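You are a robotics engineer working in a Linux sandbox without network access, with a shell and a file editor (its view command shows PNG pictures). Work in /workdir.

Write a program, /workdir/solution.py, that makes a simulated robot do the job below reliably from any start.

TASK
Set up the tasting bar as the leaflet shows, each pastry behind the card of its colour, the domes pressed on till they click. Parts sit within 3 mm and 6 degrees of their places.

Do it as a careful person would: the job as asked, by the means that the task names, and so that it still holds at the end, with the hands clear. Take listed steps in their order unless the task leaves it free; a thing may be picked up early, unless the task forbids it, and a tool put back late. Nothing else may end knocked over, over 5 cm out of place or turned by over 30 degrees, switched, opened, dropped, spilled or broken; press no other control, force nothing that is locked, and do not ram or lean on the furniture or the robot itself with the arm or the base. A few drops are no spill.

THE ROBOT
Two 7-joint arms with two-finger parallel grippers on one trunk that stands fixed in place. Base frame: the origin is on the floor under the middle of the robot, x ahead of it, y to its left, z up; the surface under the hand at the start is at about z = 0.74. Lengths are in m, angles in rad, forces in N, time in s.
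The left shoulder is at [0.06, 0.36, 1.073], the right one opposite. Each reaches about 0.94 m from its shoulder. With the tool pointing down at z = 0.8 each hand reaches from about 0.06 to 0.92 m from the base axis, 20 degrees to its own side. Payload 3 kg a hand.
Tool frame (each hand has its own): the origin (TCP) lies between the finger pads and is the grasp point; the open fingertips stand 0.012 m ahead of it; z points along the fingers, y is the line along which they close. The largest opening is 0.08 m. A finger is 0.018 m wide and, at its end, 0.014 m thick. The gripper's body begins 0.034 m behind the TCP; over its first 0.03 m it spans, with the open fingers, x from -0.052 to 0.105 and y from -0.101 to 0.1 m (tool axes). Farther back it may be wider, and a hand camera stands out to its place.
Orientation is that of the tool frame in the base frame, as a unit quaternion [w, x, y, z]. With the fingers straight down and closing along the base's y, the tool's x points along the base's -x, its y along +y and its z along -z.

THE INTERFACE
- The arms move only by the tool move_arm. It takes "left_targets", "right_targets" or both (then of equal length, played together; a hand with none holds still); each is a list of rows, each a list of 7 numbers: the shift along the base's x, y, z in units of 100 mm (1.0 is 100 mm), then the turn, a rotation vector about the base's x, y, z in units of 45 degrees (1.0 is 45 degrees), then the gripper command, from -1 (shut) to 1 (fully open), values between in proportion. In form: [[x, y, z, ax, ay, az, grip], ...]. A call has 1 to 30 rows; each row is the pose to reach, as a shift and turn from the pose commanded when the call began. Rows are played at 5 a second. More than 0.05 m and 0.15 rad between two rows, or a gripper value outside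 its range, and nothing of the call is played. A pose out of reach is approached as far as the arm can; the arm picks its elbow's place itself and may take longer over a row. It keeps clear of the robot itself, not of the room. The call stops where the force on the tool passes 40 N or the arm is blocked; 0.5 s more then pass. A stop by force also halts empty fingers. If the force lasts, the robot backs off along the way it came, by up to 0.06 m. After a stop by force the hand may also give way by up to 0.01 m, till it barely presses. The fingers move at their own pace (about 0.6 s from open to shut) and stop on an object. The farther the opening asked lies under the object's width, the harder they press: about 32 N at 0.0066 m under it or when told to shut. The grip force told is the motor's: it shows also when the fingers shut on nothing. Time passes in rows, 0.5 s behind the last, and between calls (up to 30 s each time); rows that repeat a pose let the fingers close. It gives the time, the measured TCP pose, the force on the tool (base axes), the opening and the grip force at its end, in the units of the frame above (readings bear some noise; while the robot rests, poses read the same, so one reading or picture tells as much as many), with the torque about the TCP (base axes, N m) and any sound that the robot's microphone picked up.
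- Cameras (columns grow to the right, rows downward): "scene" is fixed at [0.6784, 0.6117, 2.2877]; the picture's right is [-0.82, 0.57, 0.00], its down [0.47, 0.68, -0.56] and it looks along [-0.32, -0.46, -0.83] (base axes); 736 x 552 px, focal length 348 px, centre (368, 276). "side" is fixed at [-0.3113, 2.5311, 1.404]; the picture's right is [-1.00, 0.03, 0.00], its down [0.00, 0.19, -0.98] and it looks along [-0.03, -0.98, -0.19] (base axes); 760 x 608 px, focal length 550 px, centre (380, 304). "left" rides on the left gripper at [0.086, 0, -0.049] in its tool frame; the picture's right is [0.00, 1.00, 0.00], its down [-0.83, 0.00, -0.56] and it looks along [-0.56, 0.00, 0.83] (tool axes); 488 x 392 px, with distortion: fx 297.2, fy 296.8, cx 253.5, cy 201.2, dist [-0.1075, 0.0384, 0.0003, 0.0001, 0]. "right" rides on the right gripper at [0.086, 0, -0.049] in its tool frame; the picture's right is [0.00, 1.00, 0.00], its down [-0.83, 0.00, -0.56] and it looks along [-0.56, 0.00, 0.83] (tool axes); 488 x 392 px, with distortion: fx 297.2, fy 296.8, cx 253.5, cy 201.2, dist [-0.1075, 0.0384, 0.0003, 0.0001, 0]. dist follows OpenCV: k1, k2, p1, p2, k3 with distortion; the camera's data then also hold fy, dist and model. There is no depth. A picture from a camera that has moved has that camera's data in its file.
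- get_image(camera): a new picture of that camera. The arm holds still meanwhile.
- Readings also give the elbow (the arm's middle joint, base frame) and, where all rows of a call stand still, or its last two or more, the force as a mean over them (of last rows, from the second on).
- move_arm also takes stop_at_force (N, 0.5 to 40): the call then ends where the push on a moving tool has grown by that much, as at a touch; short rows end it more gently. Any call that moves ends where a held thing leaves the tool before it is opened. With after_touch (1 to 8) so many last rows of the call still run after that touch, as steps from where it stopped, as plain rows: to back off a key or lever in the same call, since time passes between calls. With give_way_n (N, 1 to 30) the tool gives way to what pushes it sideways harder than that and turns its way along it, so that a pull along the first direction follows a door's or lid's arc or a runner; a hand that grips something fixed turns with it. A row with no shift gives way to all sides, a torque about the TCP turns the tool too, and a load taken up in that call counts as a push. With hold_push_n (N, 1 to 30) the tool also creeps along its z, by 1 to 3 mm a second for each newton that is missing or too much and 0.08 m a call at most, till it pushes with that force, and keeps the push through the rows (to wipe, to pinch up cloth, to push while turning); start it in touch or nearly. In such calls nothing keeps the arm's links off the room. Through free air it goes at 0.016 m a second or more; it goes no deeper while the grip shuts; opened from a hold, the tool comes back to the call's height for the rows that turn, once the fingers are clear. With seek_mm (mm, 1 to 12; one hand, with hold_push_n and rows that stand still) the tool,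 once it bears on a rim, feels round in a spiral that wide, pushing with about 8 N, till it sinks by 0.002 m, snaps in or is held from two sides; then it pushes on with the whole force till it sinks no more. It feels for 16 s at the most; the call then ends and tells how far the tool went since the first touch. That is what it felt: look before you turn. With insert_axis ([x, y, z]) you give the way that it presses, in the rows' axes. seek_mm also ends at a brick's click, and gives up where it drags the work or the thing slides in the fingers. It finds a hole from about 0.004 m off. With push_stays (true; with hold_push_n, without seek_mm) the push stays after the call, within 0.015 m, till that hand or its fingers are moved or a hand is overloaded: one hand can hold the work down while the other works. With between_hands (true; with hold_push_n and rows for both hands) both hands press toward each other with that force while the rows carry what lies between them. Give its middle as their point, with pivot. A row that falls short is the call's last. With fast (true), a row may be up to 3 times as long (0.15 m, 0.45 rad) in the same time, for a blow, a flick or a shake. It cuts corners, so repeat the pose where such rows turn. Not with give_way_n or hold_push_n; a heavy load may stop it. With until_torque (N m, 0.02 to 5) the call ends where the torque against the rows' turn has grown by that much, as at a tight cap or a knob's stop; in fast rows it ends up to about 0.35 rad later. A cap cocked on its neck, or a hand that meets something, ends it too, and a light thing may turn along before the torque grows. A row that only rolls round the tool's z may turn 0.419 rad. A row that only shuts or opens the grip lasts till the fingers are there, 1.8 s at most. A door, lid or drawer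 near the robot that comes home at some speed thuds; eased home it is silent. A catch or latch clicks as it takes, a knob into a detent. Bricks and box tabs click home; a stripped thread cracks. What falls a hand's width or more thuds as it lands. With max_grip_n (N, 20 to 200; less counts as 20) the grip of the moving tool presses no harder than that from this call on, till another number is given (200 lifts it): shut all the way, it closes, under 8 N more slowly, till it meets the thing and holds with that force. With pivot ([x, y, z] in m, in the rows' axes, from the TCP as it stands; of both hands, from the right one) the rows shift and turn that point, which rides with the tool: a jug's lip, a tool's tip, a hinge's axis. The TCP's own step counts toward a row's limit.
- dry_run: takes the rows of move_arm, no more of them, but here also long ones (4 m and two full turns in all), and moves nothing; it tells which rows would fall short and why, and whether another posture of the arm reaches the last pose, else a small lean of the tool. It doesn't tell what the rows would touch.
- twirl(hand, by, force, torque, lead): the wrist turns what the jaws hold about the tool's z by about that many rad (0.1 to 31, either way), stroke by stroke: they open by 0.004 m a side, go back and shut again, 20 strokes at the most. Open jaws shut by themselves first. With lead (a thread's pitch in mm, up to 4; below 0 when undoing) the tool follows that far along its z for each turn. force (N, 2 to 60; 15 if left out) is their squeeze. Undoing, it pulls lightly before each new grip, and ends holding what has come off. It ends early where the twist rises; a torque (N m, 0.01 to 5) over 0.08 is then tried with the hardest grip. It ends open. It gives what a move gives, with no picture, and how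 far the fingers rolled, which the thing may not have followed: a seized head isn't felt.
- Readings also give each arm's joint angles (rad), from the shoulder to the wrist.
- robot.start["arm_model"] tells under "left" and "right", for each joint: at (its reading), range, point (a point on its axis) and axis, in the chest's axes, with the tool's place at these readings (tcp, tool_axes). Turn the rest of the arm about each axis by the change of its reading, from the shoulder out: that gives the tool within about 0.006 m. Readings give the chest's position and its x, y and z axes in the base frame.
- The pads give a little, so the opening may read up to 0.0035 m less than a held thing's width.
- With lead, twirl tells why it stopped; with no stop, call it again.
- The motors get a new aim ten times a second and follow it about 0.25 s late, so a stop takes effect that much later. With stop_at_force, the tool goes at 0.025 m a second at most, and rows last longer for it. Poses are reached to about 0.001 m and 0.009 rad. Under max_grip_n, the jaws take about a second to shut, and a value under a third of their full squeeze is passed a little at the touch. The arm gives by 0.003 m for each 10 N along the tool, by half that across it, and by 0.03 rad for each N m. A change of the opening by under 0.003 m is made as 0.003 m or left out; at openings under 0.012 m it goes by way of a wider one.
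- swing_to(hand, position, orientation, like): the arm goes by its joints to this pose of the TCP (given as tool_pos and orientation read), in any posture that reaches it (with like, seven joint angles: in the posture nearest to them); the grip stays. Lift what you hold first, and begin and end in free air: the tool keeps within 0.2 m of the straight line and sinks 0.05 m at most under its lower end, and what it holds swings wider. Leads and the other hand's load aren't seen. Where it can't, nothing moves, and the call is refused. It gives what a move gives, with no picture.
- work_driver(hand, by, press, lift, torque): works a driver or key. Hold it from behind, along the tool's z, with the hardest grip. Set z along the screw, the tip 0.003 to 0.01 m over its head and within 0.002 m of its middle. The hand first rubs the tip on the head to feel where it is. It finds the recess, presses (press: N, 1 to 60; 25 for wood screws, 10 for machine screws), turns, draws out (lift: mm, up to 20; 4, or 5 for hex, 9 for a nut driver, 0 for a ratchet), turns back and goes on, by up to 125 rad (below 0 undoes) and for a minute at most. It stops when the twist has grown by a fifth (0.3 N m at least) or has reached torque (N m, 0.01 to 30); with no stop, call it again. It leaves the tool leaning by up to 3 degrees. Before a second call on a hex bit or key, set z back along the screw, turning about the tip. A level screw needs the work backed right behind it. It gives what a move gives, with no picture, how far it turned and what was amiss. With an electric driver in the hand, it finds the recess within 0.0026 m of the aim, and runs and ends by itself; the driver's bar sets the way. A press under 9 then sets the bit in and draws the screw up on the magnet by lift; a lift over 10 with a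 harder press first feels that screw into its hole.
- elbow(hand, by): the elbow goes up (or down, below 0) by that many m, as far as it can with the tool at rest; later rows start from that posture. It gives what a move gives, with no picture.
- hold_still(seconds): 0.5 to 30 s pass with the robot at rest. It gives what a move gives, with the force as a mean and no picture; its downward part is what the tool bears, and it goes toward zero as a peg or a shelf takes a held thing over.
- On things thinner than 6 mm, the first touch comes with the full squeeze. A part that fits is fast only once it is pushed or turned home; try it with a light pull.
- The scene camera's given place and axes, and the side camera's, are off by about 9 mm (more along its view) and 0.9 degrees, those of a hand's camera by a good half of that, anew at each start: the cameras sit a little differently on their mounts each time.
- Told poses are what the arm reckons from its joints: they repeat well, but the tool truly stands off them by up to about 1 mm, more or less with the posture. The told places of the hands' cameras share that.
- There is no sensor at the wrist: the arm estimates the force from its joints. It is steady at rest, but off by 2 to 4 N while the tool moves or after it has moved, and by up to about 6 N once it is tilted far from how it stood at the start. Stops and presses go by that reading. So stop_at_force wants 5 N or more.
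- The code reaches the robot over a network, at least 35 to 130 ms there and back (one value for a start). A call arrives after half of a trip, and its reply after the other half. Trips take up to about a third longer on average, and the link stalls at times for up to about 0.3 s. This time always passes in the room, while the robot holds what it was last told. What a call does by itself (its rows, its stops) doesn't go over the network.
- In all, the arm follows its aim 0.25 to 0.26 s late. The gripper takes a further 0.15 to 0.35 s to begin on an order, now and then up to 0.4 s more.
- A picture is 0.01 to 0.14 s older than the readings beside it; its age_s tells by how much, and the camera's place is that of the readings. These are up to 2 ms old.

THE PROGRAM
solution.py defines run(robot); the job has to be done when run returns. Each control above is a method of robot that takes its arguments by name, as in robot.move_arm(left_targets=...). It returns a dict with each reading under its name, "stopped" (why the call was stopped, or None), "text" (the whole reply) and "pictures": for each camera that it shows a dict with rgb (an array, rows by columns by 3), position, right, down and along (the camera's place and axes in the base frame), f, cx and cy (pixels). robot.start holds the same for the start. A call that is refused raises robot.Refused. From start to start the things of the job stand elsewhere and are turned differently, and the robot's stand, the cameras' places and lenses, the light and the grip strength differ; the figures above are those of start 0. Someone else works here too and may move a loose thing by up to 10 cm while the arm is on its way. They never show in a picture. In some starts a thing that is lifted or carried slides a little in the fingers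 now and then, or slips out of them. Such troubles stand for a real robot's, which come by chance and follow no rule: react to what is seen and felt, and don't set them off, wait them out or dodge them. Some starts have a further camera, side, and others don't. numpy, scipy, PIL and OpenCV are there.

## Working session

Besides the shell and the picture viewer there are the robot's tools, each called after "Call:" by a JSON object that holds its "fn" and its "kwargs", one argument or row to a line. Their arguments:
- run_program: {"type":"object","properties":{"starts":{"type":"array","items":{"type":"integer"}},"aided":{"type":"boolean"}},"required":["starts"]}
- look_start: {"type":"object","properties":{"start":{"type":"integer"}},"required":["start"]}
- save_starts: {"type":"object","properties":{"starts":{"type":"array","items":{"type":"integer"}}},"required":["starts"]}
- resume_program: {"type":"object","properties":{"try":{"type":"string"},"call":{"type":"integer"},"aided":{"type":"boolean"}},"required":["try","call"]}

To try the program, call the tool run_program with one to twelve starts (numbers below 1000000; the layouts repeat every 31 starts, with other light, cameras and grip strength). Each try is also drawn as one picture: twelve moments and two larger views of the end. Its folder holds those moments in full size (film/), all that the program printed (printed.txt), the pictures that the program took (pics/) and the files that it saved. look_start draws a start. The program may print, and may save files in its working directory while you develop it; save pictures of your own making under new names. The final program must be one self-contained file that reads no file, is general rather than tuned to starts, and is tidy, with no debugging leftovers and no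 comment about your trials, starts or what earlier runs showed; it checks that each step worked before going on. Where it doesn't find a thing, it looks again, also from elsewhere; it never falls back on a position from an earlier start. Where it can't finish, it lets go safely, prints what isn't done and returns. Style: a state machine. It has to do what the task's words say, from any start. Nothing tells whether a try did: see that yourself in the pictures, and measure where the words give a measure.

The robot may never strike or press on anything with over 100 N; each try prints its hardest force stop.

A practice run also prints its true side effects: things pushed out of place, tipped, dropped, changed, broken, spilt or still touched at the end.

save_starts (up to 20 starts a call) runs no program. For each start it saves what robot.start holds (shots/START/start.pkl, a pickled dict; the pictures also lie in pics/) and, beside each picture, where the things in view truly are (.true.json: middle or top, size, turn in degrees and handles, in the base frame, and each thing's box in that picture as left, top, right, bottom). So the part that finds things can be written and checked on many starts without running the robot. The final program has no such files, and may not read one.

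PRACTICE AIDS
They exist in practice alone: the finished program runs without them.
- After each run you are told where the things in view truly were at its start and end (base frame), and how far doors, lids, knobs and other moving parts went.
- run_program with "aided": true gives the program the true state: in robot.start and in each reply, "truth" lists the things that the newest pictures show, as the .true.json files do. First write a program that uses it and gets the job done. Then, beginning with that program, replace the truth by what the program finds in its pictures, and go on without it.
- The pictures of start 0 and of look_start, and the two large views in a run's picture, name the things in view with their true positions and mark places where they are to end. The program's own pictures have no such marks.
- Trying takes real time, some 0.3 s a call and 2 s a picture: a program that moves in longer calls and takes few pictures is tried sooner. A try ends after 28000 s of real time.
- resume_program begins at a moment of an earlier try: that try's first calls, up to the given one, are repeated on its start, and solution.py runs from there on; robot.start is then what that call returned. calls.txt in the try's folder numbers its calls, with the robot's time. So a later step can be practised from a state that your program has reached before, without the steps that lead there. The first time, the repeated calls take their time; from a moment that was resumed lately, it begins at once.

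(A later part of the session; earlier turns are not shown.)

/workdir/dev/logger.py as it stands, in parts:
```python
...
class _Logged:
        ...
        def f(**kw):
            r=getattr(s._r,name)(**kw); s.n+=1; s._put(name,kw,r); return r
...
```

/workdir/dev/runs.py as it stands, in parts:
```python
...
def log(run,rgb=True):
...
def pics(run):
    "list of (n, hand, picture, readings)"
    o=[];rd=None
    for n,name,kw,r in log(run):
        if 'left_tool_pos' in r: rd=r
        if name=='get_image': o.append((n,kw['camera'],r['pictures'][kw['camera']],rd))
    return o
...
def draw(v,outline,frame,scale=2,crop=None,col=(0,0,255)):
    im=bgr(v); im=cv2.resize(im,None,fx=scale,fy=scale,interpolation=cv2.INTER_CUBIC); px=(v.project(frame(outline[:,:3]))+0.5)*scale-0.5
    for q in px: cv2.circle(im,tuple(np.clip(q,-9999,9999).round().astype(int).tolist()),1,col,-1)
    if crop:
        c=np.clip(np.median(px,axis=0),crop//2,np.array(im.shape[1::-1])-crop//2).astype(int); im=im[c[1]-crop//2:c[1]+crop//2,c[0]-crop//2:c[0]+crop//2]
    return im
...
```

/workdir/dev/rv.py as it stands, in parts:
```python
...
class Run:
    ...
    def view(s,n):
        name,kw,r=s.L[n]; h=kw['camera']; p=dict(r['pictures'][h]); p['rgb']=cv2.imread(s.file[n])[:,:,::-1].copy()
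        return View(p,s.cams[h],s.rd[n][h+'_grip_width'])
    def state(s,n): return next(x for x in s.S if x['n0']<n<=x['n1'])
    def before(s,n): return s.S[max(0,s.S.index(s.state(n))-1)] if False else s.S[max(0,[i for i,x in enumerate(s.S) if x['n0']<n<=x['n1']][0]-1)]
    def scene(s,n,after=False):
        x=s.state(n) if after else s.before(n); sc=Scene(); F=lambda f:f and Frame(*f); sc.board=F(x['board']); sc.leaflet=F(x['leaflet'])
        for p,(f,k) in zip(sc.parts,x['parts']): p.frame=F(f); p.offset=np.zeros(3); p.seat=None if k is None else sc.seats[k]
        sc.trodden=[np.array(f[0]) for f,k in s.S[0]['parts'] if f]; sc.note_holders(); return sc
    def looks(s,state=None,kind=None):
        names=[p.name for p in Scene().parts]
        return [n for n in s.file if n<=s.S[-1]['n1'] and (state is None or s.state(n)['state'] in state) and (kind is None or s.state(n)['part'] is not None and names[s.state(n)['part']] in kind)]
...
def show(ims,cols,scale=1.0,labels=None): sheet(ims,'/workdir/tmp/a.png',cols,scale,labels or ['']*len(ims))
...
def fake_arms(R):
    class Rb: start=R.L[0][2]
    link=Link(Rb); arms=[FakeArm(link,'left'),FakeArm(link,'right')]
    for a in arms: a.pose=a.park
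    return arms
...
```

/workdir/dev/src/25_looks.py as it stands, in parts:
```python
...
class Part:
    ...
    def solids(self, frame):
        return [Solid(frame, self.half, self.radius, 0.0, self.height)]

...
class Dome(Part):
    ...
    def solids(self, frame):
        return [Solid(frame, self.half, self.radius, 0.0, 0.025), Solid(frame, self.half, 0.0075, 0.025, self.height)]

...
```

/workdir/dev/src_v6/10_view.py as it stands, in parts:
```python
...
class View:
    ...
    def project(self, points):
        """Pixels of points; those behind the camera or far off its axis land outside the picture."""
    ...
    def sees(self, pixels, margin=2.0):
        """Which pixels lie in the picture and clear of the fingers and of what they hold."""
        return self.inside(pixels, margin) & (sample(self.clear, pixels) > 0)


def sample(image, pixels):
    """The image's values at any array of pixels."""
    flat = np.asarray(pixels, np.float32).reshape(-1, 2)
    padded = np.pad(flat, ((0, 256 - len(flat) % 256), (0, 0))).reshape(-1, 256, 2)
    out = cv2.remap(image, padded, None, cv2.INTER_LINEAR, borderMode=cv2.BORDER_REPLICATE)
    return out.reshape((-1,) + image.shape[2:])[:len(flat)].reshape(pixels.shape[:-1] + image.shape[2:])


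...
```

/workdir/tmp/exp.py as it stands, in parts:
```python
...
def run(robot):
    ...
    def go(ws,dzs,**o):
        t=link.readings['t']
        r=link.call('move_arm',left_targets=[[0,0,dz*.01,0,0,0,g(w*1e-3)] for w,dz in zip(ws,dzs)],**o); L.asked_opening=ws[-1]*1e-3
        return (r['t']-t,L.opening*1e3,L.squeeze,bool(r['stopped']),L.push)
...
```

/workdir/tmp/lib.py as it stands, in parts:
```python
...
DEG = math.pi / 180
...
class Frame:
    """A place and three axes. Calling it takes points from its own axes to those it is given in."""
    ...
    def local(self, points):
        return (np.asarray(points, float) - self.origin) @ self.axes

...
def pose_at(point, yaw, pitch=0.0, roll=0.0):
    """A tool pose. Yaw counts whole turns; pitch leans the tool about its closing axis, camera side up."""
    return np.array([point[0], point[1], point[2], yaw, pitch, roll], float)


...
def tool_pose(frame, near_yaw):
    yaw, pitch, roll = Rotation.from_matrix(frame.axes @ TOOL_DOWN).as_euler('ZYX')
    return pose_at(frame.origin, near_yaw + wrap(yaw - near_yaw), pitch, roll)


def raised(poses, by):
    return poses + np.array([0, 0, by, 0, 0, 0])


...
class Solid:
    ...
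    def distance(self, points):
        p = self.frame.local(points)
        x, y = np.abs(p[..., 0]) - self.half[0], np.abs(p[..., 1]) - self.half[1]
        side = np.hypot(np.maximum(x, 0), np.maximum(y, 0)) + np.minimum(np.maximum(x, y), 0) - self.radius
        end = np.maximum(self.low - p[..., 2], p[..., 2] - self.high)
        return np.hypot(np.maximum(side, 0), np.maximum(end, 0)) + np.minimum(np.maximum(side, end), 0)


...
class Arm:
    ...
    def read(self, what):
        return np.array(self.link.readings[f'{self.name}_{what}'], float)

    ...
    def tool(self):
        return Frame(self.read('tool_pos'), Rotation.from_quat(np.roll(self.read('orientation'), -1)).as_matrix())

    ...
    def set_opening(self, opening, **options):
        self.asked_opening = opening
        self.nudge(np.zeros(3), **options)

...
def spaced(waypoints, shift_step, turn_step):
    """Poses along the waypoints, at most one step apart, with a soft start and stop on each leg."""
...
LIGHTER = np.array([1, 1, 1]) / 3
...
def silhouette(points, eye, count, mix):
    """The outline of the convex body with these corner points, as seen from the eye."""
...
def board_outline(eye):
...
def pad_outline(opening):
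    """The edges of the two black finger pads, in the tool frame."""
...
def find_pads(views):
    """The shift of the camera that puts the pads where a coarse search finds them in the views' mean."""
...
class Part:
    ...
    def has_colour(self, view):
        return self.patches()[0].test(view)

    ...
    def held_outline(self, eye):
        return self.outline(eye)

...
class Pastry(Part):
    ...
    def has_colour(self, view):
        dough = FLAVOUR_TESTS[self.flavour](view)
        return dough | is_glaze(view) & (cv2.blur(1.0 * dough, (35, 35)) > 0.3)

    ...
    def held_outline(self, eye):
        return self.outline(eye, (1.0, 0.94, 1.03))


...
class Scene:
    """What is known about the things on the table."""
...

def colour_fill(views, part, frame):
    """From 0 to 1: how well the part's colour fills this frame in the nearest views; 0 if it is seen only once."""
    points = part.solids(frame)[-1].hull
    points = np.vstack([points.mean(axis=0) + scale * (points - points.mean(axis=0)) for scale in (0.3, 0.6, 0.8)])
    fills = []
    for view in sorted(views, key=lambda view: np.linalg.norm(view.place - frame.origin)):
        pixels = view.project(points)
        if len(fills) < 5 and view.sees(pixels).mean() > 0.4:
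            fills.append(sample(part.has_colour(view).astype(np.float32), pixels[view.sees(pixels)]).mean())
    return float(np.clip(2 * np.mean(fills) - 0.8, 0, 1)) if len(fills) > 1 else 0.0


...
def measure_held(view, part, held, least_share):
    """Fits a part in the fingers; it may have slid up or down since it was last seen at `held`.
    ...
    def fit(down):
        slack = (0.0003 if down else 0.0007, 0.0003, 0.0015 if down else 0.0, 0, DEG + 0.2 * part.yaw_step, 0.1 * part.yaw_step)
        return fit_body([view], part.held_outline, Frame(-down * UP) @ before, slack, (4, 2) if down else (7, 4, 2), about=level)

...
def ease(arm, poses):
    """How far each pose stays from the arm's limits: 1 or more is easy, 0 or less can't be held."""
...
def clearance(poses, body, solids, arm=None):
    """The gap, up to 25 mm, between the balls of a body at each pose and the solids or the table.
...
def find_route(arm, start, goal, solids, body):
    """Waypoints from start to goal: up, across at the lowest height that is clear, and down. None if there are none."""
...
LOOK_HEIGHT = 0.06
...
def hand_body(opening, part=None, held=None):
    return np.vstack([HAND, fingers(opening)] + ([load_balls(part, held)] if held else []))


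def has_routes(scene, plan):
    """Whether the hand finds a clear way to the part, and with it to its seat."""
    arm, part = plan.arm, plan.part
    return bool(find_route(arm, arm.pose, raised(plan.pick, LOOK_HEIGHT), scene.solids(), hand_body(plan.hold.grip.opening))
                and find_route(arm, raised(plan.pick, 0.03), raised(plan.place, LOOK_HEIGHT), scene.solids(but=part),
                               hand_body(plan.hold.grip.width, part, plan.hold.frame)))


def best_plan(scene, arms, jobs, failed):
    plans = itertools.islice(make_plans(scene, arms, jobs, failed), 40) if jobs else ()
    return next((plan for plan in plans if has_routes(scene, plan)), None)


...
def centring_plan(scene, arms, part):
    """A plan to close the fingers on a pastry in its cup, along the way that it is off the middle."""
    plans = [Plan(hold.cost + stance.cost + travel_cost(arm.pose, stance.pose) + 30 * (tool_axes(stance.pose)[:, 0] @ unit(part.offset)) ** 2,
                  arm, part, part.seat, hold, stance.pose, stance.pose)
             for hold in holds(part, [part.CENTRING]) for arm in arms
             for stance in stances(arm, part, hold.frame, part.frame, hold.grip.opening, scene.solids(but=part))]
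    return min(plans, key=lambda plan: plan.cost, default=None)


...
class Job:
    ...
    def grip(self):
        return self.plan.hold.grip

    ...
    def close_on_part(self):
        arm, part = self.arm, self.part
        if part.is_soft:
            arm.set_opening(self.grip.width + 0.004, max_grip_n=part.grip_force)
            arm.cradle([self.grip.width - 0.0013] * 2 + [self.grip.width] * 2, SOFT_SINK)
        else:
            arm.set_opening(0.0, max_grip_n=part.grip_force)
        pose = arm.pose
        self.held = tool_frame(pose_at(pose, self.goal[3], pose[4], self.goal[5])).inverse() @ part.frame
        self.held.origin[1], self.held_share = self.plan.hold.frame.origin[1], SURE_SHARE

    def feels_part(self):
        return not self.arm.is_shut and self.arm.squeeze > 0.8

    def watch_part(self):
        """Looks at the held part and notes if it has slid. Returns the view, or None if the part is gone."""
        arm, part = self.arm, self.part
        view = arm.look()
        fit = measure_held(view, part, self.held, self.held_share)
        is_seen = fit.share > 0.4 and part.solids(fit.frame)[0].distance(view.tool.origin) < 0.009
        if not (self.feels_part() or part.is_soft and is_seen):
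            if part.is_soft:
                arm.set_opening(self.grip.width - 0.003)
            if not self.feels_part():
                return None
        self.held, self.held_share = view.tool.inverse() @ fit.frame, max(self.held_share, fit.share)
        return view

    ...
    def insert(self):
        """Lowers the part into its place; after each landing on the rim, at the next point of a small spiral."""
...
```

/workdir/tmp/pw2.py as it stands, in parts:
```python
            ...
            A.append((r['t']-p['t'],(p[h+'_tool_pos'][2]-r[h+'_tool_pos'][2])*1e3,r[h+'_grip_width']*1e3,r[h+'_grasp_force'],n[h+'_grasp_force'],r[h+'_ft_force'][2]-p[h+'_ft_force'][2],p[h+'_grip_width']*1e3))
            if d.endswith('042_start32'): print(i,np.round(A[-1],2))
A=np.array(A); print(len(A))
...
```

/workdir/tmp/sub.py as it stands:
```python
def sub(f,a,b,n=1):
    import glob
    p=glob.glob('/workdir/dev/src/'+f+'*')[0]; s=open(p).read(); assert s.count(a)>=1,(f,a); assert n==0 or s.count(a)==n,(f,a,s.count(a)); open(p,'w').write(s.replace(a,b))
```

```bash
cd /workdir; cat > tmp/hp.py <<'E'
import sys; sys.path.insert(0,'/workdir/dev')
from rv import *
ims=[];lab=[]
for run in ['042_start%d'%k for k in (32,34,36,53,54,59)]:
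    R=Run(run); P=Scene().parts; o=[]
    for n in R.looks(('grasp','aim','carry'),('pastry',)):
        x=R.state(n); b=R.before(n); h=x['held'] or b['held']; name,kw,r=R.L[n]
        if R.rd[n][kw['camera']+'_grip_width']>.04 or not h: continue
        v=R.view(n); p=P[x['part']]; held=Frame(*h); f=measure_held(v,p,held,.7); fr=v.tool@held
        pts=silhouette(p.BODY,fr.local(v.place),40,LIGHTER)[:,:3]; c=np.array([0,0,.012]); pix=v.project(fr(c+.85*(pts-c))); s=v.sees(pix)
        fill=sample(p.has_colour(v).astype(np.float32),pix[s]).mean()
        o.append('%d%s%d:%.2f/%d,%.2f'%(n,p.flavour[0],round(tool_pose(v.tool,0)[4]/DEG),f.share,f.seen,fill))
        if (f.share<.3 or fill<.7) and len(ims)<8: ims.append(draw(v,p.held_outline(fr.local(v.place))[::2],fr,1.0)[130:392,120:390]); lab.append(run[-2:]+':%d'%n)
    print(run[-2:],' '.join(o))
show(ims,4,1.2,lab)
E
python3 tmp/hp.py; cat dev/src/10_view.py | sed -n 1,90p
```

```text
32 156y-20:0.66/92,0.93 159y-20:0.68/92,0.86 162y-20:0.38/92,0.89 190b-20:0.18/39,0.73 193b-20:0.62/89,0.59 196b-20:0.61/89,0.78 237g-20:0.16/38,0.87 241g-20:0.03/36,0.85 244g-20:0.00/36,0.85 298p28:0.85/89,1.00 301p28:0.88/89,1.00 304p28:0.93/90,1.00
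34 161g0:0.77/88,0.84 164g0:0.77/88,0.84 167g1:0.74/88,0.84 189y0:0.72/88,0.99 192y0:0.77/88,0.99 195y0:0.45/87,0.94 222p-10:0.76/88,0.85 225p-10:0.08/87,0.08 298p5:0.59/88,0.84 301p0:0.62/88,0.84 304p0:0.58/88,0.84 321p0:0.62/88,0.93 324p0:0.70/88,0.95 327p0:0.74/88,0.95 357b0:0.80/88,0.87 360b0:0.66/88,0.75 363b0:0.61/88,0.82
36 156y-10:0.57/87,0.87 159y-10:0.76/88,0.84 162y-10:0.74/88,0.83 179b-20:0.46/39,0.61 182b-20:0.44/39,0.53 185b-20:0.41/39,0.89 222g-20:0.36/39,0.88 225g-20:0.33/39,0.87 228g-20:0.38/39,0.86 283p42:0.73/74,1.00 286p42:0.82/74,1.00 289p42:0.84/74,0.98
53 161y-10:0.64/89,0.85 164y-10:0.67/89,0.90 167y-10:0.63/89,0.84 184b-20:0.49/41,0.66 187b-20:0.40/40,0.57 190b-20:0.12/40,0.78 207g-20:0.53/40,0.95 210g-20:0.45/40,0.92 213g-20:0.42/40,0.95 243p42:0.89/76,1.00 246p42:0.95/77,1.00 249p42:0.94/77,1.00
54 211p0:0.76/87,1.00 214p0:0.79/87,1.00 217p0:0.82/87,1.00 260g0:0.72/87,0.84 263g0:0.76/87,0.84 266g0:0.76/87,0.84 293y0:0.84/86,0.80 296y0:0.82/87,0.88 299y-1:0.80/87,0.81 326b0:0.79/86,0.84 329b0:0.73/86,0.81 332b0:0.62/87,0.82
59 157y35:0.96/80,0.97 160y35:0.99/79,1.00 163y35:0.96/80,1.00 207b28:0.61/84,0.70 210b28:0.55/80,0.67 213b28:0.64/81,0.74 230g28:0.89/88,1.00 234g28:0.89/88,1.00 237g28:0.97/88,1.00 281p35:0.85/80,1.00 284p35:0.80/80,1.00 287p35:0.94/80,1.00


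# ---------------------------------------------------------------- pictures

class Camera:
    """What is known about a hand camera: its told seat in the tool, the correction to it, its colour cast."""

    def __init__(self, picture, tool):
        self.seat = tool.inverse() @ told_frame(picture)
        self.correction = np.zeros(6)
        self.table_tint = None


def told_frame(picture):
    u, _, vt = np.linalg.svd(np.array([picture['right'], picture['down'], picture['along']], float).T)
    return Frame(picture['position'], u @ vt)


class View:
    """One picture of a hand camera, with its colours scaled so that the table top is (1, 1, 1)."""

    def __init__(self, picture, camera, opening):
        self.camera, self.opening = camera, opening
        self.told = told_frame(picture)
        self.tool = self.told @ camera.seat.inverse()
        self.focal = np.array([picture['f'], picture.get('fy', picture['f'])])
        self.centre = np.array([picture['cx'], picture['cy']])
        self.dist = np.array(picture.get('dist', np.zeros(5)), float)
        self.clear = np.ones(picture['rgb'].shape[:2], np.uint8)
        self.update()
        rgb = cv2.GaussianBlur(picture['rgb'].astype(np.float32), (0, 0), 0.6) + 4.0
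        self.colour = rgb / self.table_colour(rgb)
        log = np.log(cv2.GaussianBlur(self.colour, (0, 0), 0.7))
        self.light, self.red, self.yellow = log.mean(axis=2), log[..., 0] - log[..., 1], log[..., 1] - log[..., 2]

    def correct(self, correction):
        self.frame = self.told.moved(correction)
        self.place = self.frame.origin

    def update(self):
        """Applies the camera's correction and leaves out the fingers."""
        self.correct(self.camera.correction)
        self.clear[:] = 1
        for side in (1, -1):
            for piece in finger_pieces(side, self.opening):
                self.hide(self.tool(piece))

    def table_colour(self, rgb):
        x, y = np.meshgrid(np.arange(*WORK_X, 0.005), np.arange(*WORK_Y, 0.005))
        pixels = self.project(np.stack([x, y, 0 * x + TABLE_Z], -1))
        seen = np.log(sample(rgb, np.vstack([pixels[self.sees(pixels)], self.centre])))
        tints = -np.diff(seen, axis=1)
        tint = np.median(tints, axis=0) if self.camera.table_tint is None else self.camera.table_tint
        level = np.median(seen[:, 1])
        for radius in ((0.15, 0.08, 0.05) if self.camera.table_tint is None else (0.04,)):
            near = np.linalg.norm(tints - tint, axis=1) < radius
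            if near.sum() > 0.1 * len(near):
                tint, level = np.median(tints[near], axis=0), np.median(seen[near, 1])
        if self.camera.table_tint is None:
            self.camera.table_tint = tint
        return np.exp(level + np.array([tint[0], 0, -tint[1]])).astype(np.float32)

    def hide(self, points, margin=3):
        """Leaves out what lies behind the convex body with these corner points."""
        hull = cv2.convexHull(np.clip(self.project(points), -2000, 2000).round().astype(np.int32))
        cv2.fillConvexPoly(self.clear, hull, 0)
        cv2.polylines(self.clear, [hull], True, 0, 2 * margin + 1)

    def without(self, solids):
        """A copy that also leaves out these solids."""
        view = copy.copy(self)
        view.clear = self.clear.copy()
        for solid in solids:
            points = solid.hull[self.frame.local(solid.hull)[:, 2] > 0.005]
            if len(points) > 2:
                view.hide(points, 1)
        return view

    def project(self, points):
        """Pixels of points; those behind the camera or far off its axis land outside the picture."""
        q = self.frame.local(points)
        depth = np.maximum(q[..., 2], 1e-4)
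        x, y = np.clip(q[..., 0] / depth, -9, 9), np.clip(q[..., 1] / depth, -9, 9)
        r2 = np.minimum(x * x + y * y, 2.5)
        k1, k2, p1, p2, k3 = self.dist
        gain = 1 + r2 * (k1 + r2 * (k2 + r2 * k3))
        xy = np.stack([x * gain + 2 * p1 * x * y + p2 * (r2 + 2 * x * x),
                       y * gain + p1 * (r2 + 2 * y * y) + 2 * p2 * x * y], -1)
        return xy * self.focal + self.centre
```

View /workdir/tmp/a.png

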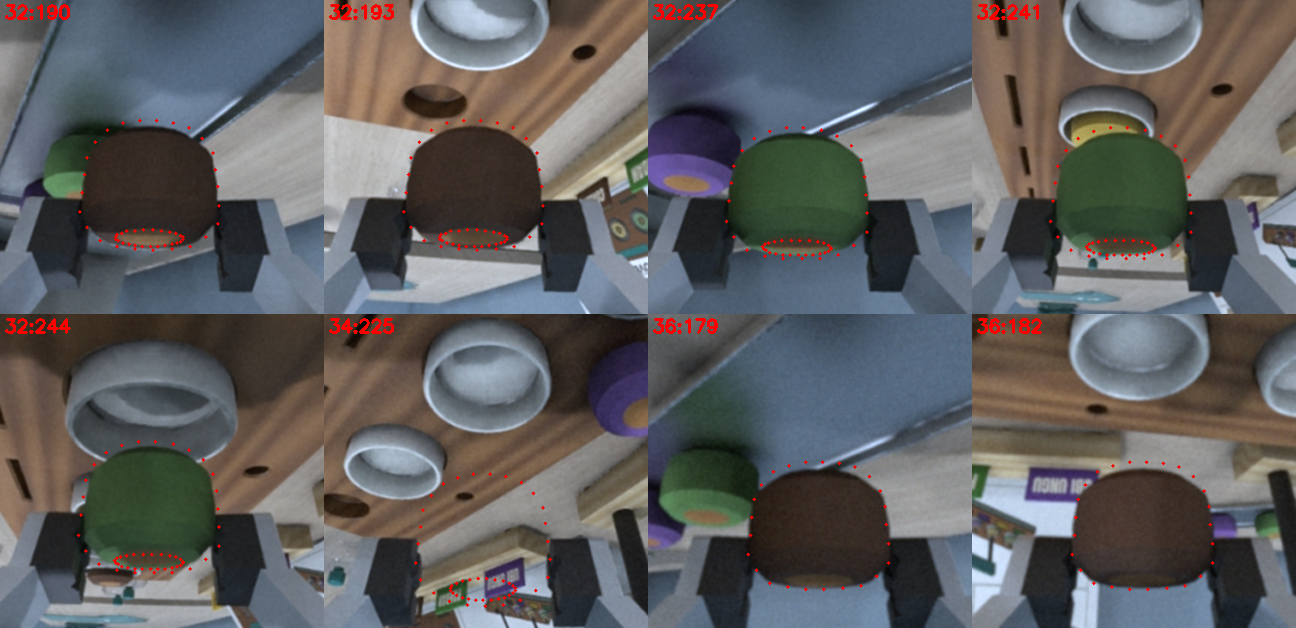

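```bash
cd /workdir; cat > tmp/e.py <<'E'
from sub import sub
sub('30','''def colour_fill(views, part, frame):
    """From 0 to 1: how well the part's colour fills this frame in the nearest views; 0 if it is seen only once."""
    points = part.solids(frame)[-1].hull
    points = np.vstack([points.mean(axis=0) + scale * (points - points.mean(axis=0)) for scale in (0.3, 0.6, 0.8)])
    fills = []
    for view in sorted(views, key=lambda view: np.linalg.norm(view.place - frame.origin)):
        pixels = view.project(points)
        if len(fills) < 5 and view.sees(pixels).mean() > 0.4:
            fills.append(sample(part.has_colour(view).astype(np.float32), pixels[view.sees(pixels)]).mean())
    return''','''def colour_share(view, part, frame):
    """The share of a part at this frame that shows its colour; None if the view has too little of it."""
    points = part.solids(frame)[-1].hull
    pixels = view.project(np.vstack([points.mean(axis=0) + scale * (points - points.mean(axis=0)) for scale in (0.3, 0.6, 0.8)]))
    seen = view.sees(pixels)
    return sample(part.has_colour(view).astype(np.float32), pixels[seen]).mean() if seen.mean() > 0.4 else None


def colour_fill(views, part, frame):
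    """From 0 to 1: how well the part's colour fills this frame in the nearest views; 0 if it is seen only once."""
    shares = (colour_share(view, part, frame) for view in sorted(views, key=lambda view: np.linalg.norm(view.place - frame.origin)))
    fills = list(itertools.islice((share for share in shares if share is not None), 5))
    return''')
sub('50','''        is_seen = fit.share > 0.4 and part.solids(fit.frame)[0].distance(view.tool.origin) < 0.009
        if not (self.feels_part() or part.is_soft and is_seen):
            if part.is_soft:
                arm.set_opening(self.grip.width - 0.003)
            if not self.feels_part():
                return None
''','''        is_seen = (part.is_soft and part.solids(fit.frame)[0].distance(view.tool.origin) < 0.009
                   and max(fit.share, colour_share(view, part, fit.frame) or 0.0) > 0.4)
        if not (is_seen or self.feels_part()):
            return None
''')
sub('50','[self.grip.width - 0.0013] * 2','[self.grip.width - 0.0009] * 2')
import re
s=open('../dev/src/25_looks.py').read(); print(s.count('0.0365')); open('../dev/src/25_looks.py','w').write(s.replace('0.0365','0.0366'))
sub('40','''    return min(plans, key=lambda plan: plan.cost, default=None)
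''','''    return next((plan for plan in sorted(plans, key=lambda plan: plan.cost)[:40] if has_way_in(scene, plan)), None)
''')
sub('40','''def has_routes(scene, plan):
    """Whether the hand finds a clear way to the part, and with it to its seat."""
    arm, part = plan.arm, plan.part
    return bool(find_route(arm, arm.pose, raised(plan.pick, LOOK_HEIGHT), scene.solids(), hand_body(plan.hold.grip.opening))
                and find_route(arm, raised(plan.pick, 0.03), raised(plan.place, LOOK_HEIGHT), scene.solids(but=part),
                               hand_body(plan.hold.grip.width, part, plan.hold.frame)))
''','''def has_way_in(scene, plan):
    """Whether the hand finds a clear way to the part."""
    return bool(find_route(plan.arm, plan.arm.pose, raised(plan.pick, LOOK_HEIGHT), scene.solids(), hand_body(plan.hold.grip.opening)))


def has_way_on(scene, plan):
    """Whether the hand finds a clear way with the part to its seat."""
    return bool(find_route(plan.arm, raised(plan.pick, 0.03), raised(plan.place, LOOK_HEIGHT), scene.solids(but=plan.part),
                           hand_body(plan.hold.grip.width, plan.part, plan.hold.frame)))
''')
sub('40','if has_routes(scene, plan)), None)','if has_way_in(scene, plan) and has_way_on(scene, plan)), None)')
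E
(cd tmp; python3 e.py); python3 - <<'E'
import sys; sys.path.insert(0,'/workdir/dev')
from runs import *
for n,name,kw,r in log('042_start32',False):
    if 308<=n<=316: print(n,name,r['text'][:160].replace('\n',' ') if name!='move_arm' else (np.round(r['left_tool_pos'],3),r['left_joint angles'][2]))
E
```

```text
5
308 move_arm (array([0.62 , 0.04 , 0.861]), 0.435)
309 get_image taken
310 move_arm (array([0.62 , 0.04 , 0.861]), 0.435)
311 dry_run every row is in reach
312 move_arm (array([0.516, 0.267, 0.995]), 0.3)
313 move_arm (array([0.42, 0.48, 1.12]), 0.04)
314 move_arm (array([0.421, 0.48 , 1.12 ]), 0.04)
315 dry_run every row is in reach
316 move_arm (array([0.421, 0.48 , 1.12 ]), 0.04)
```

```bash
cd /workdir; sed -n 40,60p dev/rv.py; cat > tmp/cp.py <<'E'
import sys; sys.path.insert(0,'/workdir/dev')
from rv import *
R=Run('042_start32'); sc=R.scene(309,True); arms=fake_arms(R); p=[q for q in sc.parts if str(q)=='purple pastry'][0]; p.offset=np.array([.0001,-.0017,0])
arms[0].pose=pose_at((.62,.04,.861),-210*DEG,28*DEG)
pl=centring_plan(sc,arms,p); print(pl.arm.name,pl.cost,np.round(pl.pick,3))
a=arms[0]; goal=pose_at((.62,.039,.856),-200*DEG); body=hand_body(.052)
print(ease(a,np.array([a.pose,goal])),clearance(np.array([a.pose,goal]),body,sc.solids(),a))
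P=np.array(spaced([a.pose,goal],.015,.12)); print(ease(a,P),clearance(P,body,sc.solids(),a)); print(find_route(a,a.pose,goal,sc.solids(),body))
print(R.L[310][2]['left_joint angles'],R.S[[s['n0'] for s in R.S].index(309)]['goal'])
E
python3 tmp/cp.py
```

```text
def fake_arms(R):
    class Rb: start=R.L[0][2]
    link=Link(Rb); arms=[FakeArm(link,'left'),FakeArm(link,'right')]
    for a in arms: a.pose=a.park
    return arms
def tell(pl): return pl and '%s cost %.0f grip(%.0f,%.0f) pick %s place %s tilt %.0f'%(pl.arm.name,pl.cost,pl.hold.grip.yaw/DEG,pl.hold.grip.shift*1e3,np.round(np.r_[pl.pick[:3],pl.pick[3:]/DEG],2),np.round(np.r_[pl.place[:3],pl.place[3:]/DEG],2),pl.seat.frame.tilt/DEG)
def why(sc,arms,part):
    "per hold: best hand gap / finger gap / ease at the pick"
    for h in holds(part,part.rests_near(part.frame)):
        for a in arms:
            st=stances(a,part,h.frame,part.frame,h.grip.opening,sc.solids(but=part))
            if st: print(' pick ok',a.name,'grip',round(h.grip.yaw/DEG),h.grip.shift,np.round(st[0].pose[3:]/DEG),round(st[0].cost,1))
right 3.5448345763929607 [ 0.62   0.039  0.796 -0.001  0.     0.   ]
[1.29631112 2.05531721] [0.025 0.025]
[-0.12086923  0.46456558  1.04826167  1.62745004  1.99231696  2.05531721] [0.025 0.025 0.025 0.025 0.025 0.025]
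None
[-0.014, 0.585, 0.435, 2.058, -1.143, 0.14, -2.258] [ 6.19373922e-01  3.99353382e-02  8.01279065e-01 -3.66368348e+00
  4.87972702e-01  2.22044605e-16]
```

```bash
cd /workdir; cat tmp/tr.py | head -8; f(){ awk -v a=$2 -v b=$3 '$1>=a && $1<=b' runs/$1/trace.txt | cut -c1-190; echo; }; f 042_start34 555 570; f 042_start53 265 300;  f 042_start53 345 400; f 042_start53 480 500; f 042_start36 490 525
```

```text
"tr.py RUN [a b] [filter..]: compact trace"
import sys,re
L=open('/workdir/runs/%s/trace.txt'%sys.argv[1]).read().split('\n'); a=sys.argv[2:]
lo,hi=(int(a[0]),int(a[1])) if len(a)>1 and a[0].isdigit() else (0,99999); f=[x for x in a if not x.isdigit()]
for l in L:
    w=l.split()
    if not w or not lo<=int(w[0])<=hi: continue
    l=re.sub(r' R\w\w\([^)]*\)','',l); w=l.split()
557 815 insert > RELEASE brown_card r left21.0
560 818 release > CHECK brown_card r
562 818 check > CHOOSE brown_card r B(0.3,0.7 0.99 115) M(0.7,-0.5 0.81 86)
563 818 choose > APPROACH yellow_card r cost 6 yaw 0>3 pitch -10 Seat
563 823 approach > GRASP yellow_card r M(0.8,-1.3 0.91 96)
567 830 grasp > SURVEY yellow_card r M(5.1,1.7 0.80 81) !!not between the fingers

265 393 release > CHECK purple_pastry l
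267 393 check > CHOOSE purple_pastry l B(1.0,0.9 0.75 122) Rpa(1.5,-0.3 0.86 66)
268 393 choose > APPROACH dome r cost 1 yaw 0>-1 pitch 0 Seat
268 403 approach > GRASP dome r M(3.5,0.4 1.00 40)
274 412 grasp > CARRY dome r M(1.0,-0.4 1.00 43) H(0.0,0.0 p0.0 y0.0 0.51 40)
281 416 carry > AIM dome r
283 416 aim > PUT_BACK dome r H(0.0,0.0 p0.0 y0.0 0.57 44) B(-0.3,-0.5 0.90 112) Rpa(1.2,-0.7 0.88 68) !!the pastry has shifted
284 416 put_back > CARRY dome r
284 420 carry > AIM dome r
286 424 aim > INSERT dome r H(0.0,0.0 p0.0 y0.0 0.55 43) H(0.0,0.0 p0.0 y0.0 0.70 54)
290 429 insert > RELEASE dome r left21.9
293 432 release > CHECK dome r
295 432 check > SURVEY dome r M(1.5,1.0 1.00 42)
296 487 survey > CHOOSE dome r Rpa(1.2,-0.7 0.65 195) Rpa(0.6,0.8 0.60 181) Rpa(1.6,-0.3 0.57 175) Rpa(1.2,-0.3 0.42 111) missing 

348 506 release > CHECK brown_pastry r
350 506 check > CHOOSE brown_pastry r B(1.3,-0.3 0.69 94) Rpa(-0.1,-0.2 0.94 72)
351 506 choose > APPROACH dome r cost 1 yaw 80>79 pitch 0 Seat
351 512 approach > CHOOSE dome r M(4.4,-2.5 1.00 40) M(-1.1,-2.0 1.00 40)
355 512 choose > APPROACH dome r cost 1 yaw 80>79 pitch 0 Seat
355 514 approach > GRASP dome r M(-0.1,0.1 1.00 41)
358 523 grasp > CARRY dome r M(0.4,0.1 1.00 42) H(0.0,0.0 p0.0 y0.0 0.92 73)
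365 527 carry > AIM dome r
367 531 aim > INSERT dome r H(0.0,0.0 p0.0 y0.0 0.82 65) B(1.1,-1.1 0.79 132) Rpa(0.6,-0.6 0.91 69) H(0.0,0.0 p0.0 y0.0 0.94 74) B(0.5,-1.0 0.62 87)
371 540 insert > PRESS dome r left20.3
377 541 press > RELEASE dome r
378 544 release > CHECK dome r
380 544 check > CHOOSE dome r B(1.3,-0.7 0.76 125) M(-0.3,0.9 1.00 42)
381 544 choose > APPROACH dome r cost 2 yaw 80>79 pitch 0 Seat
381 549 approach > GRASP dome r M(4.4,-1.7 1.00 40)
385 558 grasp > CARRY dome r M(-0.1,0.8 1.00 43) H(0.0,0.0 p0.0 y0.0 0.87 68)
392 563 carry > SURVEY dome r H(0.0,0.0 p0.0 y0.0 0.00 0) !!slipped out
396 629 survey > CHOOSE dome r Rpa(1.0,-0.6 0.64 194) Rpa(0.7,0.8 0.61 184) Rpa(1.8,-0.3 0.47 126) Rdo(-0.6,1.7 0.58 64) missing 

481 701 release > CHECK dome r
483 701 check > CHOOSE dome r B(0.0,-1.4 0.93 147) M(1.6,0.1 1.00 41)
484 701 choose > APPROACH dome r cost 2 yaw 50>49 pitch 0 Seat
484 707 approach > CHOOSE dome r M(5.2,-2.1 1.00 40) M(-0.3,0.4 1.00 40)
488 707 choose > APPROACH dome r cost 1 yaw 50>49 pitch 0 Seat
488 709 approach > GRASP dome r M(-0.1,-0.0 1.00 40)
491 720 grasp > SURVEY dome r M(0.2,-0.0 0.98 42) H(0.0,0.0 p0.0 y0.0 0.00 0) !!slipped out
499 787 survey > CHOOSE dome r Rpa(1.2,-0.7 0.65 197) Rpa(0.7,0.8 0.60 182) Rdo(0.9,1.1 0.64 103) Rdo(-3.5,4.6 0.77 89) missing 

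491 711 carry > AIM yellow_card r
493 715 aim > INSERT yellow_card r H(1.3,-0.0 p1.0 y-1.5 0.78 107) B(0.6,-1.0 0.99 117) H(0.0,0.0 p0.0 y0.0 0.75 104) B(0.8,-1.0 0.98 58)
497 721 insert > AIM yellow_card r left31.6
501 721 aim > INSERT yellow_card r H(-0.2,0.1 p-1.9 y0.0 0.84 114) B(0.6,-0.8 0.98 60)
502 726 insert > AIM yellow_card r left32.0
506 726 aim > INSERT yellow_card r H(0.2,-0.0 p0.6 y0.4 0.80 110) B(0.6,-1.0 0.98 62)
507 732 insert > AIM yellow_card r left31.9
511 732 aim > INSERT yellow_card r H(0.0,0.0 p-0.5 y-0.2 0.83 114) B(0.7,-0.8 0.98 59)
512 738 insert > AIM yellow_card r left31.3
516 738 aim > INSERT yellow_card r H(-1.0,0.1 p-2.1 y0.2 0.82 111) B(0.7,-0.7 0.98 60)
517 744 insert > AIM yellow_card r left32.6
521 744 aim > INSERT yellow_card r H(0.7,0.0 p1.3 y0.0 0.85 117) B(0.5,-0.7 0.98 60)
522 750 insert > RELEASE yellow_card r left20.3
525 753 release > CHECK yellow_card r
```

```bash
cd /workdir; grep -ho "Rcal([^)]*)" runs/042_start*/trace.txt | tr '\n' ' '; echo; cat dev/src/20_board.py; sed -n 90,124p dev/src/10_view.py; cat dev/t_first.py; cat dev/bias.py
```

```text
Rcal(0.96 1926) Rcal(0.96 1611) Rcal(0.96 1951) Rcal(0.96 1762) Rcal(0.96 1930) Rcal(0.98 1599) Rcal(0.98 1501) Rcal(0.50 952) Rcal(0.97 2011) Rcal(0.97 1407) Rcal(0.97 2074) Rcal(0.98 1449) 


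# ---------------------------------------------------------------- the board and the cameras' calibration

OFF_BOARD = np.array([-1.0, 0.0, 1.0])
PAD_FRONT, PAD_THICK, PAD_TIP, PAD_ROOT = 0.009, 0.009, 0.0088, -0.0062


def board_rim(eye):
    """The top edges of the board that stand against the table."""
    (x, y), z = BOARD_HALF, BOARD_TOP
    rim = np.vstack([edge_line((-x + 0.005, s * y, z), (x - 0.005, s * y, z), (0, s, 0), 50, OFF_BOARD) for s in (1, -1)]
                    + [edge_line((s * x, -y + 0.005, z), (s * x, y - 0.005, z), (s, 0, 0), 30, OFF_BOARD) for s in (1, -1)])
    return rim[facing(rim, eye) < -0.01]


def board_band(eye):
    """The edges of the patterned band on the board's front."""
    x, y, low, high = 0.1957, -BOARD_HALF[1], 0.0078, 0.0241
    band = np.vstack([edge_line((-x, y, z), (x, y, z), (0, 0, s), 50, -OFF_BOARD) for s, z in ((1, high), (-1, low))]
                     + [edge_line((s * x, y, low + 0.002), (s * x, y, high - 0.002), (s, 0, 0), 6, -OFF_BOARD) for s in (1, -1)])
    return band[unit(eye - band[:, :3])[:, 1] < -0.25]


def board_outline(eye):
    z = BOARD_TOP - 0.0008
    cuts = [edge_ring((POT_WELL_X, WELL_Y, z), 0.0178, 24, LIGHTER)]
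    cuts += [edge_ring((x, HOLE_Y, z), 0.005, 12, LIGHTER) for x in HOLE_X]
    for x in WELL_X:
        cuts.append(edge_ring((x, WELL_Y, z), 0.027, 24, LIGHTER))
        for s in (1, -1):
            y = SLOT_Y + s * 0.002
            cuts.append(edge_line((x - 0.022, y, z), (x + 0.022, y, z), (0, s, 0), 8, LIGHTER))
            cuts.append(edge_line((x + s * 0.0255, SLOT_Y - 0.0005, z), (x + s * 0.0255, SLOT_Y + 0.0005, z),
                                  (s, 0, 0), 3, LIGHTER))
    cuts = np.vstack(cuts)
    return np.vstack([board_rim(eye), board_band(eye), cuts[np.abs(facing(cuts, eye)) < unit(eye - cuts[:, :3])[:, 2]]])


def pad_outline(opening):
    """The edges of the two black finger pads, in the tool frame."""
    lines = []
    for s in (1, -1):
        inner, outer = s * opening / 2, s * (opening / 2 + PAD_THICK)
        lines += [
            edge_line((PAD_FRONT, outer, PAD_ROOT + 0.002), (PAD_FRONT, outer, PAD_TIP - 0.002), (0, s, 0), 12, LIGHTER),
            edge_line((PAD_FRONT, inner + s * 0.001, PAD_TIP), (PAD_FRONT, outer - s * 0.002, PAD_TIP), (0, 0, 1), 10, LIGHTER),
            edge_line((-PAD_FRONT, inner + s * 0.001, PAD_ROOT), (-PAD_FRONT, inner + s * 0.005, PAD_ROOT), (0, 0, -1), 8, LIGHTER),
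            edge_line((-PAD_FRONT, inner, PAD_ROOT + 0.001), (-PAD_FRONT, inner, PAD_ROOT + 0.004), (0, -s, 0), 6, LIGHTER)]
    return np.vstack(lines)


def find_pads(views):
    """The shift of the camera that puts the pads where a coarse search finds them in the views' mean."""
    view = views[0]
    light = cv2.GaussianBlur(np.log(np.mean([v.colour.mean(axis=2) for v in views], axis=0)), (0, 0), 1.5)
    outline = pad_outline(view.opening)
    step = np.arange(-0.018, 0.0181, 0.0015)
    shifts = corners(step, step, 1.5 * step)
    view.correct(np.zeros(6))
    sides = [view.tool(outline[:, :3] + s * 0.0018 * outline[:, 3:6]) for s in (1, -1)]
    outer, inner = [sample(light, view.project(p - (shifts @ view.told.axes.T)[:, None])) for p in sides]
    return shifts[np.argmax(np.clip(outer - inner, -0.5, 0.8).mean(axis=1))]


def is_board(view):
    return (view.red > 0.16) & (view.yellow > 0.03) & (view.red + view.yellow > 0.3)


def spot_board(views):
    """A coarse frame of the board, its front told from its back by the dark slots; None if it isn't seen."""
    found = spot(views, [Patch(is_board, BOARD_TOP, BOARD_HALF, 0, 0.02)], TABLE_Z, None, 0.004, 2 * DEG, 0.3, 1)
    if not found:
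        return None
    board = fit_body(views, board_rim, found[0][1], (0.02, 0.02, 0, 0, 0, 0.1), (10, 5)).frame
    slots = corners(np.add.outer(WELL_X, np.linspace(-0.02, 0.02, 9)).ravel(), [SLOT_Y], [BOARD_TOP])
    across = np.linspace(-0.008, 0.008, 17)[:, None, None] * np.array([0, 1, 0])

    def slot_depth(trial):
        depth = 0.0
        for view in views:
            pixels = view.project(trial(slots + across))
            light = sample(view.light, pixels)
            depth += np.sum((np.median(light, axis=0) - light.min(axis=0))[view.sees(pixels).all(axis=0)])
        return depth

    return max((upright(board.origin, board.yaw + half_turn) for half_turn in (0, math.pi)), key=slot_depth)


def calibrate(views, coarse):
    """Corrects one camera's seat from its finger pads and the board. Returns the fit of the board."""
    camera, first = views[0].camera, views[0]
    mean = np.mean([view.colour for view in views], axis=0)
    unknowns = np.r_[camera.correction, np.zeros(6)]
    slack = np.array([0.02, 0.02, 0.02, 0.03, 0.03, 0.03, 0.05, 0.05, 0.02, 0, 0, 0.1])
    for reach in (10, 5, 3, 2):
        board, shape = coarse.moved(unknowns[6:]), board_rim if reach > 3 else board_outline
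        pads = Match(first, pad_outline(first.opening), first.tool, max(3, reach * 0.6), mean)
        matches = [Match(view, shape(board.local(view.place)), board, reach) for view in views]

        def misses(trial):
            for view in views:
                view.correct(trial[:6])
            trial_board = coarse.moved(trial[6:])
            return np.concatenate([match.misses(trial_board) for match in matches] + [pads.misses(first.tool)] * 3)

        unknowns = solve(misses, unknowns, slack, reach)
        count = int(np.sum(np.abs(misses(unknowns)) < 1.0))
        camera.correction = unknowns[:6]
        for view in views:
            view.update()
    seen = sum(match.seen for match in matches) + 3 * pads.seen
    return Fit(coarse.moved(unknowns[6:]), count / max(1, seen), count, seen)

    def rays(self, pixels):
        k = np.array([[self.focal[0], 0, self.centre[0]], [0, self.focal[1], self.centre[1]], [0, 0, 1]])
        n = cv2.undistortPointsIter(np.asarray(pixels, float).reshape(-1, 1, 2), k, self.dist, None, None,
                                    (cv2.TERM_CRITERIA_COUNT, 15, 0)).reshape(-1, 2)
        return unit(np.c_[n, np.ones(len(n))] @ self.frame.axes.T)

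    def on_level(self, pixels, z):
        d = self.rays(pixels)
        return self.place + d * ((z - self.place[2]) / np.minimum(d[:, 2], -1e-3))[:, None]

    def inside(self, pixels, margin=2.0):
        rows, columns = self.clear.shape
        return np.all((pixels > margin) & (pixels < np.array([columns, rows]) - 1 - margin), axis=-1)

    def sees(self, pixels, margin=2.0):
        """Which pixels lie in the picture and clear of the fingers and of what they hold."""
        return self.inside(pixels, margin) & (sample(self.clear, pixels) > 0)


def sample(image, pixels):
    """The image's values at any array of pixels."""
    flat = np.asarray(pixels, np.float32).reshape(-1, 2)
    padded = np.pad(flat, ((0, 256 - len(flat) % 256), (0, 0))).reshape(-1, 256, 2)
    out = cv2.remap(image, padded, None, cv2.INTER_LINEAR, borderMode=cv2.BORDER_REPLICATE)
    return out.reshape((-1,) + image.shape[2:])[:len(flat)].reshape(pixels.shape[:-1] + image.shape[2:])


def finger_pieces(side, opening):
    """A finger as two convex pieces, in the tool frame."""
    inner = opening / 2
    tip = corners((-0.009, 0.0095), (inner, inner + 0.0145), (-0.007, 0.0095))
    shank = np.vstack([corners((-0.009, 0.0105), (inner + 0.007, inner + 0.016), (-0.007,)),
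                       corners((-0.011, 0.011), (inner + 0.010, inner + 0.028), (-0.030,))])
    return [piece * [1, side, 1] for piece in (tip, shank)]
"first survey again, against the logged frames; also the weakest true and the strongest false merit"
import sys,time; sys.path.insert(0,'/workdir/dev')
from drops import *
for run in sys.argv[1:]:
    R=Run(run); n1=R.S[0]['n1']
    try: views=[R.view(n) for n in R.file if n<=n1]
    except Exception as e: print(run,'no pics'); continue
    old=R.scene(n1,True); sc=Scene(); sc.board,sc.leaflet=old.board,old.leaflet; o=[]
    c0=Scene.candidates
    def c1(self,part,*a):
        f=c0(self,part,*a); ok=[any(str(q)==str(part) and q.frame and apart(q.frame.origin,x.origin)<.005 for q in old.parts) for m,x in f]
        t=min([m for (m,x),k in zip(f,ok) if k] or [0]); w=max([m for (m,x),k in zip(f,ok) if not k] or [0])
        if t<.55 or w>.25: o.append('%s %.2f/%.2f'%(str(part)[:8],t,w))
        return f
    Scene.candidates=c1; sc.find_missing(views,False); Scene.candidates=c0
    print(run,[str(p) for p in sc.parts if not p.frame or not any(str(q)==str(p) and q.frame and apart(q.frame.origin,p.frame.origin)<.003 for q in old.parts)],'; '.join(o),flush=True)
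"bias.py RUN.. : cup and pastry errors (truth) in board and tool axes, with what the program measured"
import sys; sys.path.insert(0,'/workdir/dev')
from rv import *
import re
rows={'cup':[],'pastry':[]}
for run in sys.argv[1:]:
    R=Run(run); ns=[n for n in R.L if R.L[n][2].get('truth')]
    B=[t for n in ns[::-1] for t in R.truth(n,'board')][0]; mine=Frame(*R.S[-1]['board'])
    rods=[t['centre'] for t in R.truth(ns[-1],'rod')]
    board=upright((*B['centre'][:2],.74),mine.yaw).moved((0,.0005,0,0,0,0)); seats=list_seats()
    print(run,'board err',np.round(board.local(mine.origin)[:2]*1e3,1),'yaw %.1f %d'%(mine.yaw/DEG,B['yaw']))
    def tr(n,name,at):
        for m in sorted(ns,key=lambda m:abs(m-n)+100*(m<n)):
            c=[t for t in R.truth(m,name) if apart(t['centre'],at)<.012 and t['centre'][2]>.76]
            if c: return np.array(c[0]['centre'])
    for i,x in enumerate(R.S):
        if x['state']=='check' and x['seat'] is not None and x['seat']<8 and x['next']=='CHOOSE':
            s=seats[x['seat']]; at=board(s.frame.origin); cup=tr(x['n1'],'cup',at); tx=tool_axes(x['goal']*[1,1,1,1,0,0])
            d=cup-at if x['seat']<4 else tr(x['n1'],'bak',at)-cup; d[2]=0
            sc=R.scene(x['n1'],True); part=sc.parts[x['part']]; v=R.view(x['n1']); b=sc.measure_board(v,sc.board,s,part.solids(part.frame)).frame
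            sc.parts=sc.parts; fit,off=sc.find_in_seat(v,b,part,part.seat)
            end=tr(ns[-1],'cup',at)-at if x['seat']<4 else tr(ns[-1],'bak',at)-tr(ns[-1],'cup',at)
            was=R.S[i-2]['state']
            rows[s.kind.name].append(np.r_[(d@board.axes)[:2],(d@tx)[:2],(off@tx)[:2],((end-d)@board.axes)[:2]]*1e3)
            if x['seat']>3: print('  ',s.flavour[:3],was,'true(tool)',np.round(rows['pastry'][-1][2:4],1),'seen',np.round(rows['pastry'][-1][4:6],1),'later',np.round(rows['pastry'][-1][6:],1))
for k,r in rows.items():
    r=np.array(r); print(k,len(r),'board uv, tool xy, seen xy, later uv: mean',np.round(r.mean(0),2),'sd',np.round(r.std(0),2),'seen-true sd',np.round((r[:,4:6]-r[:,2:4]).std(0),2))
```

```bash
cd /workdir; grep -ho "Rcal([0-9.]*" runs/0*_start*/trace.txt | cut -c6- | sort | uniq -c | tr '\n' ' '; echo; cat > tmp/cal.py <<'E'
import sys; sys.path.insert(0,'/workdir/dev')
from rv import *
R=Run(sys.argv[1]); n1=R.S[0]['n1']; h=sys.argv[2]
views=[R.view(n) for n in R.file if n<=n1 and R.L[n][1]['camera']==h]; sc=R.scene(n1,True)
print(np.round(R.cams[h].correction*1e3,1))
ims=[]
for v in views:
    im=draw(v,board_outline(sc.board.local(v.place)),sc.board,1)
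    for p in v.project(v.tool(pad_outline(v.opening)[:,:3])): cv2.circle(im,tuple(np.round(p).astype(int)),1,(0,255,0),-1)
    ims.append(im)
print(np.round(find_pads(views)*1e3,1),[v.opening for v in views])
show(ims,3,1.0)
E
python3 tmp/cal.py 042_start53 right
```

```text
      1 0.50       1 0.91       2 0.93       1 0.94       9 0.95      21 0.96      26 0.97      41 0.98       6 0.99 
[ 0.  0.  0. -0. -0. -0.]
[0. 0. 0.] [0.08, 0.08, 0.08, 0.08, 0.08, 0.08]
```

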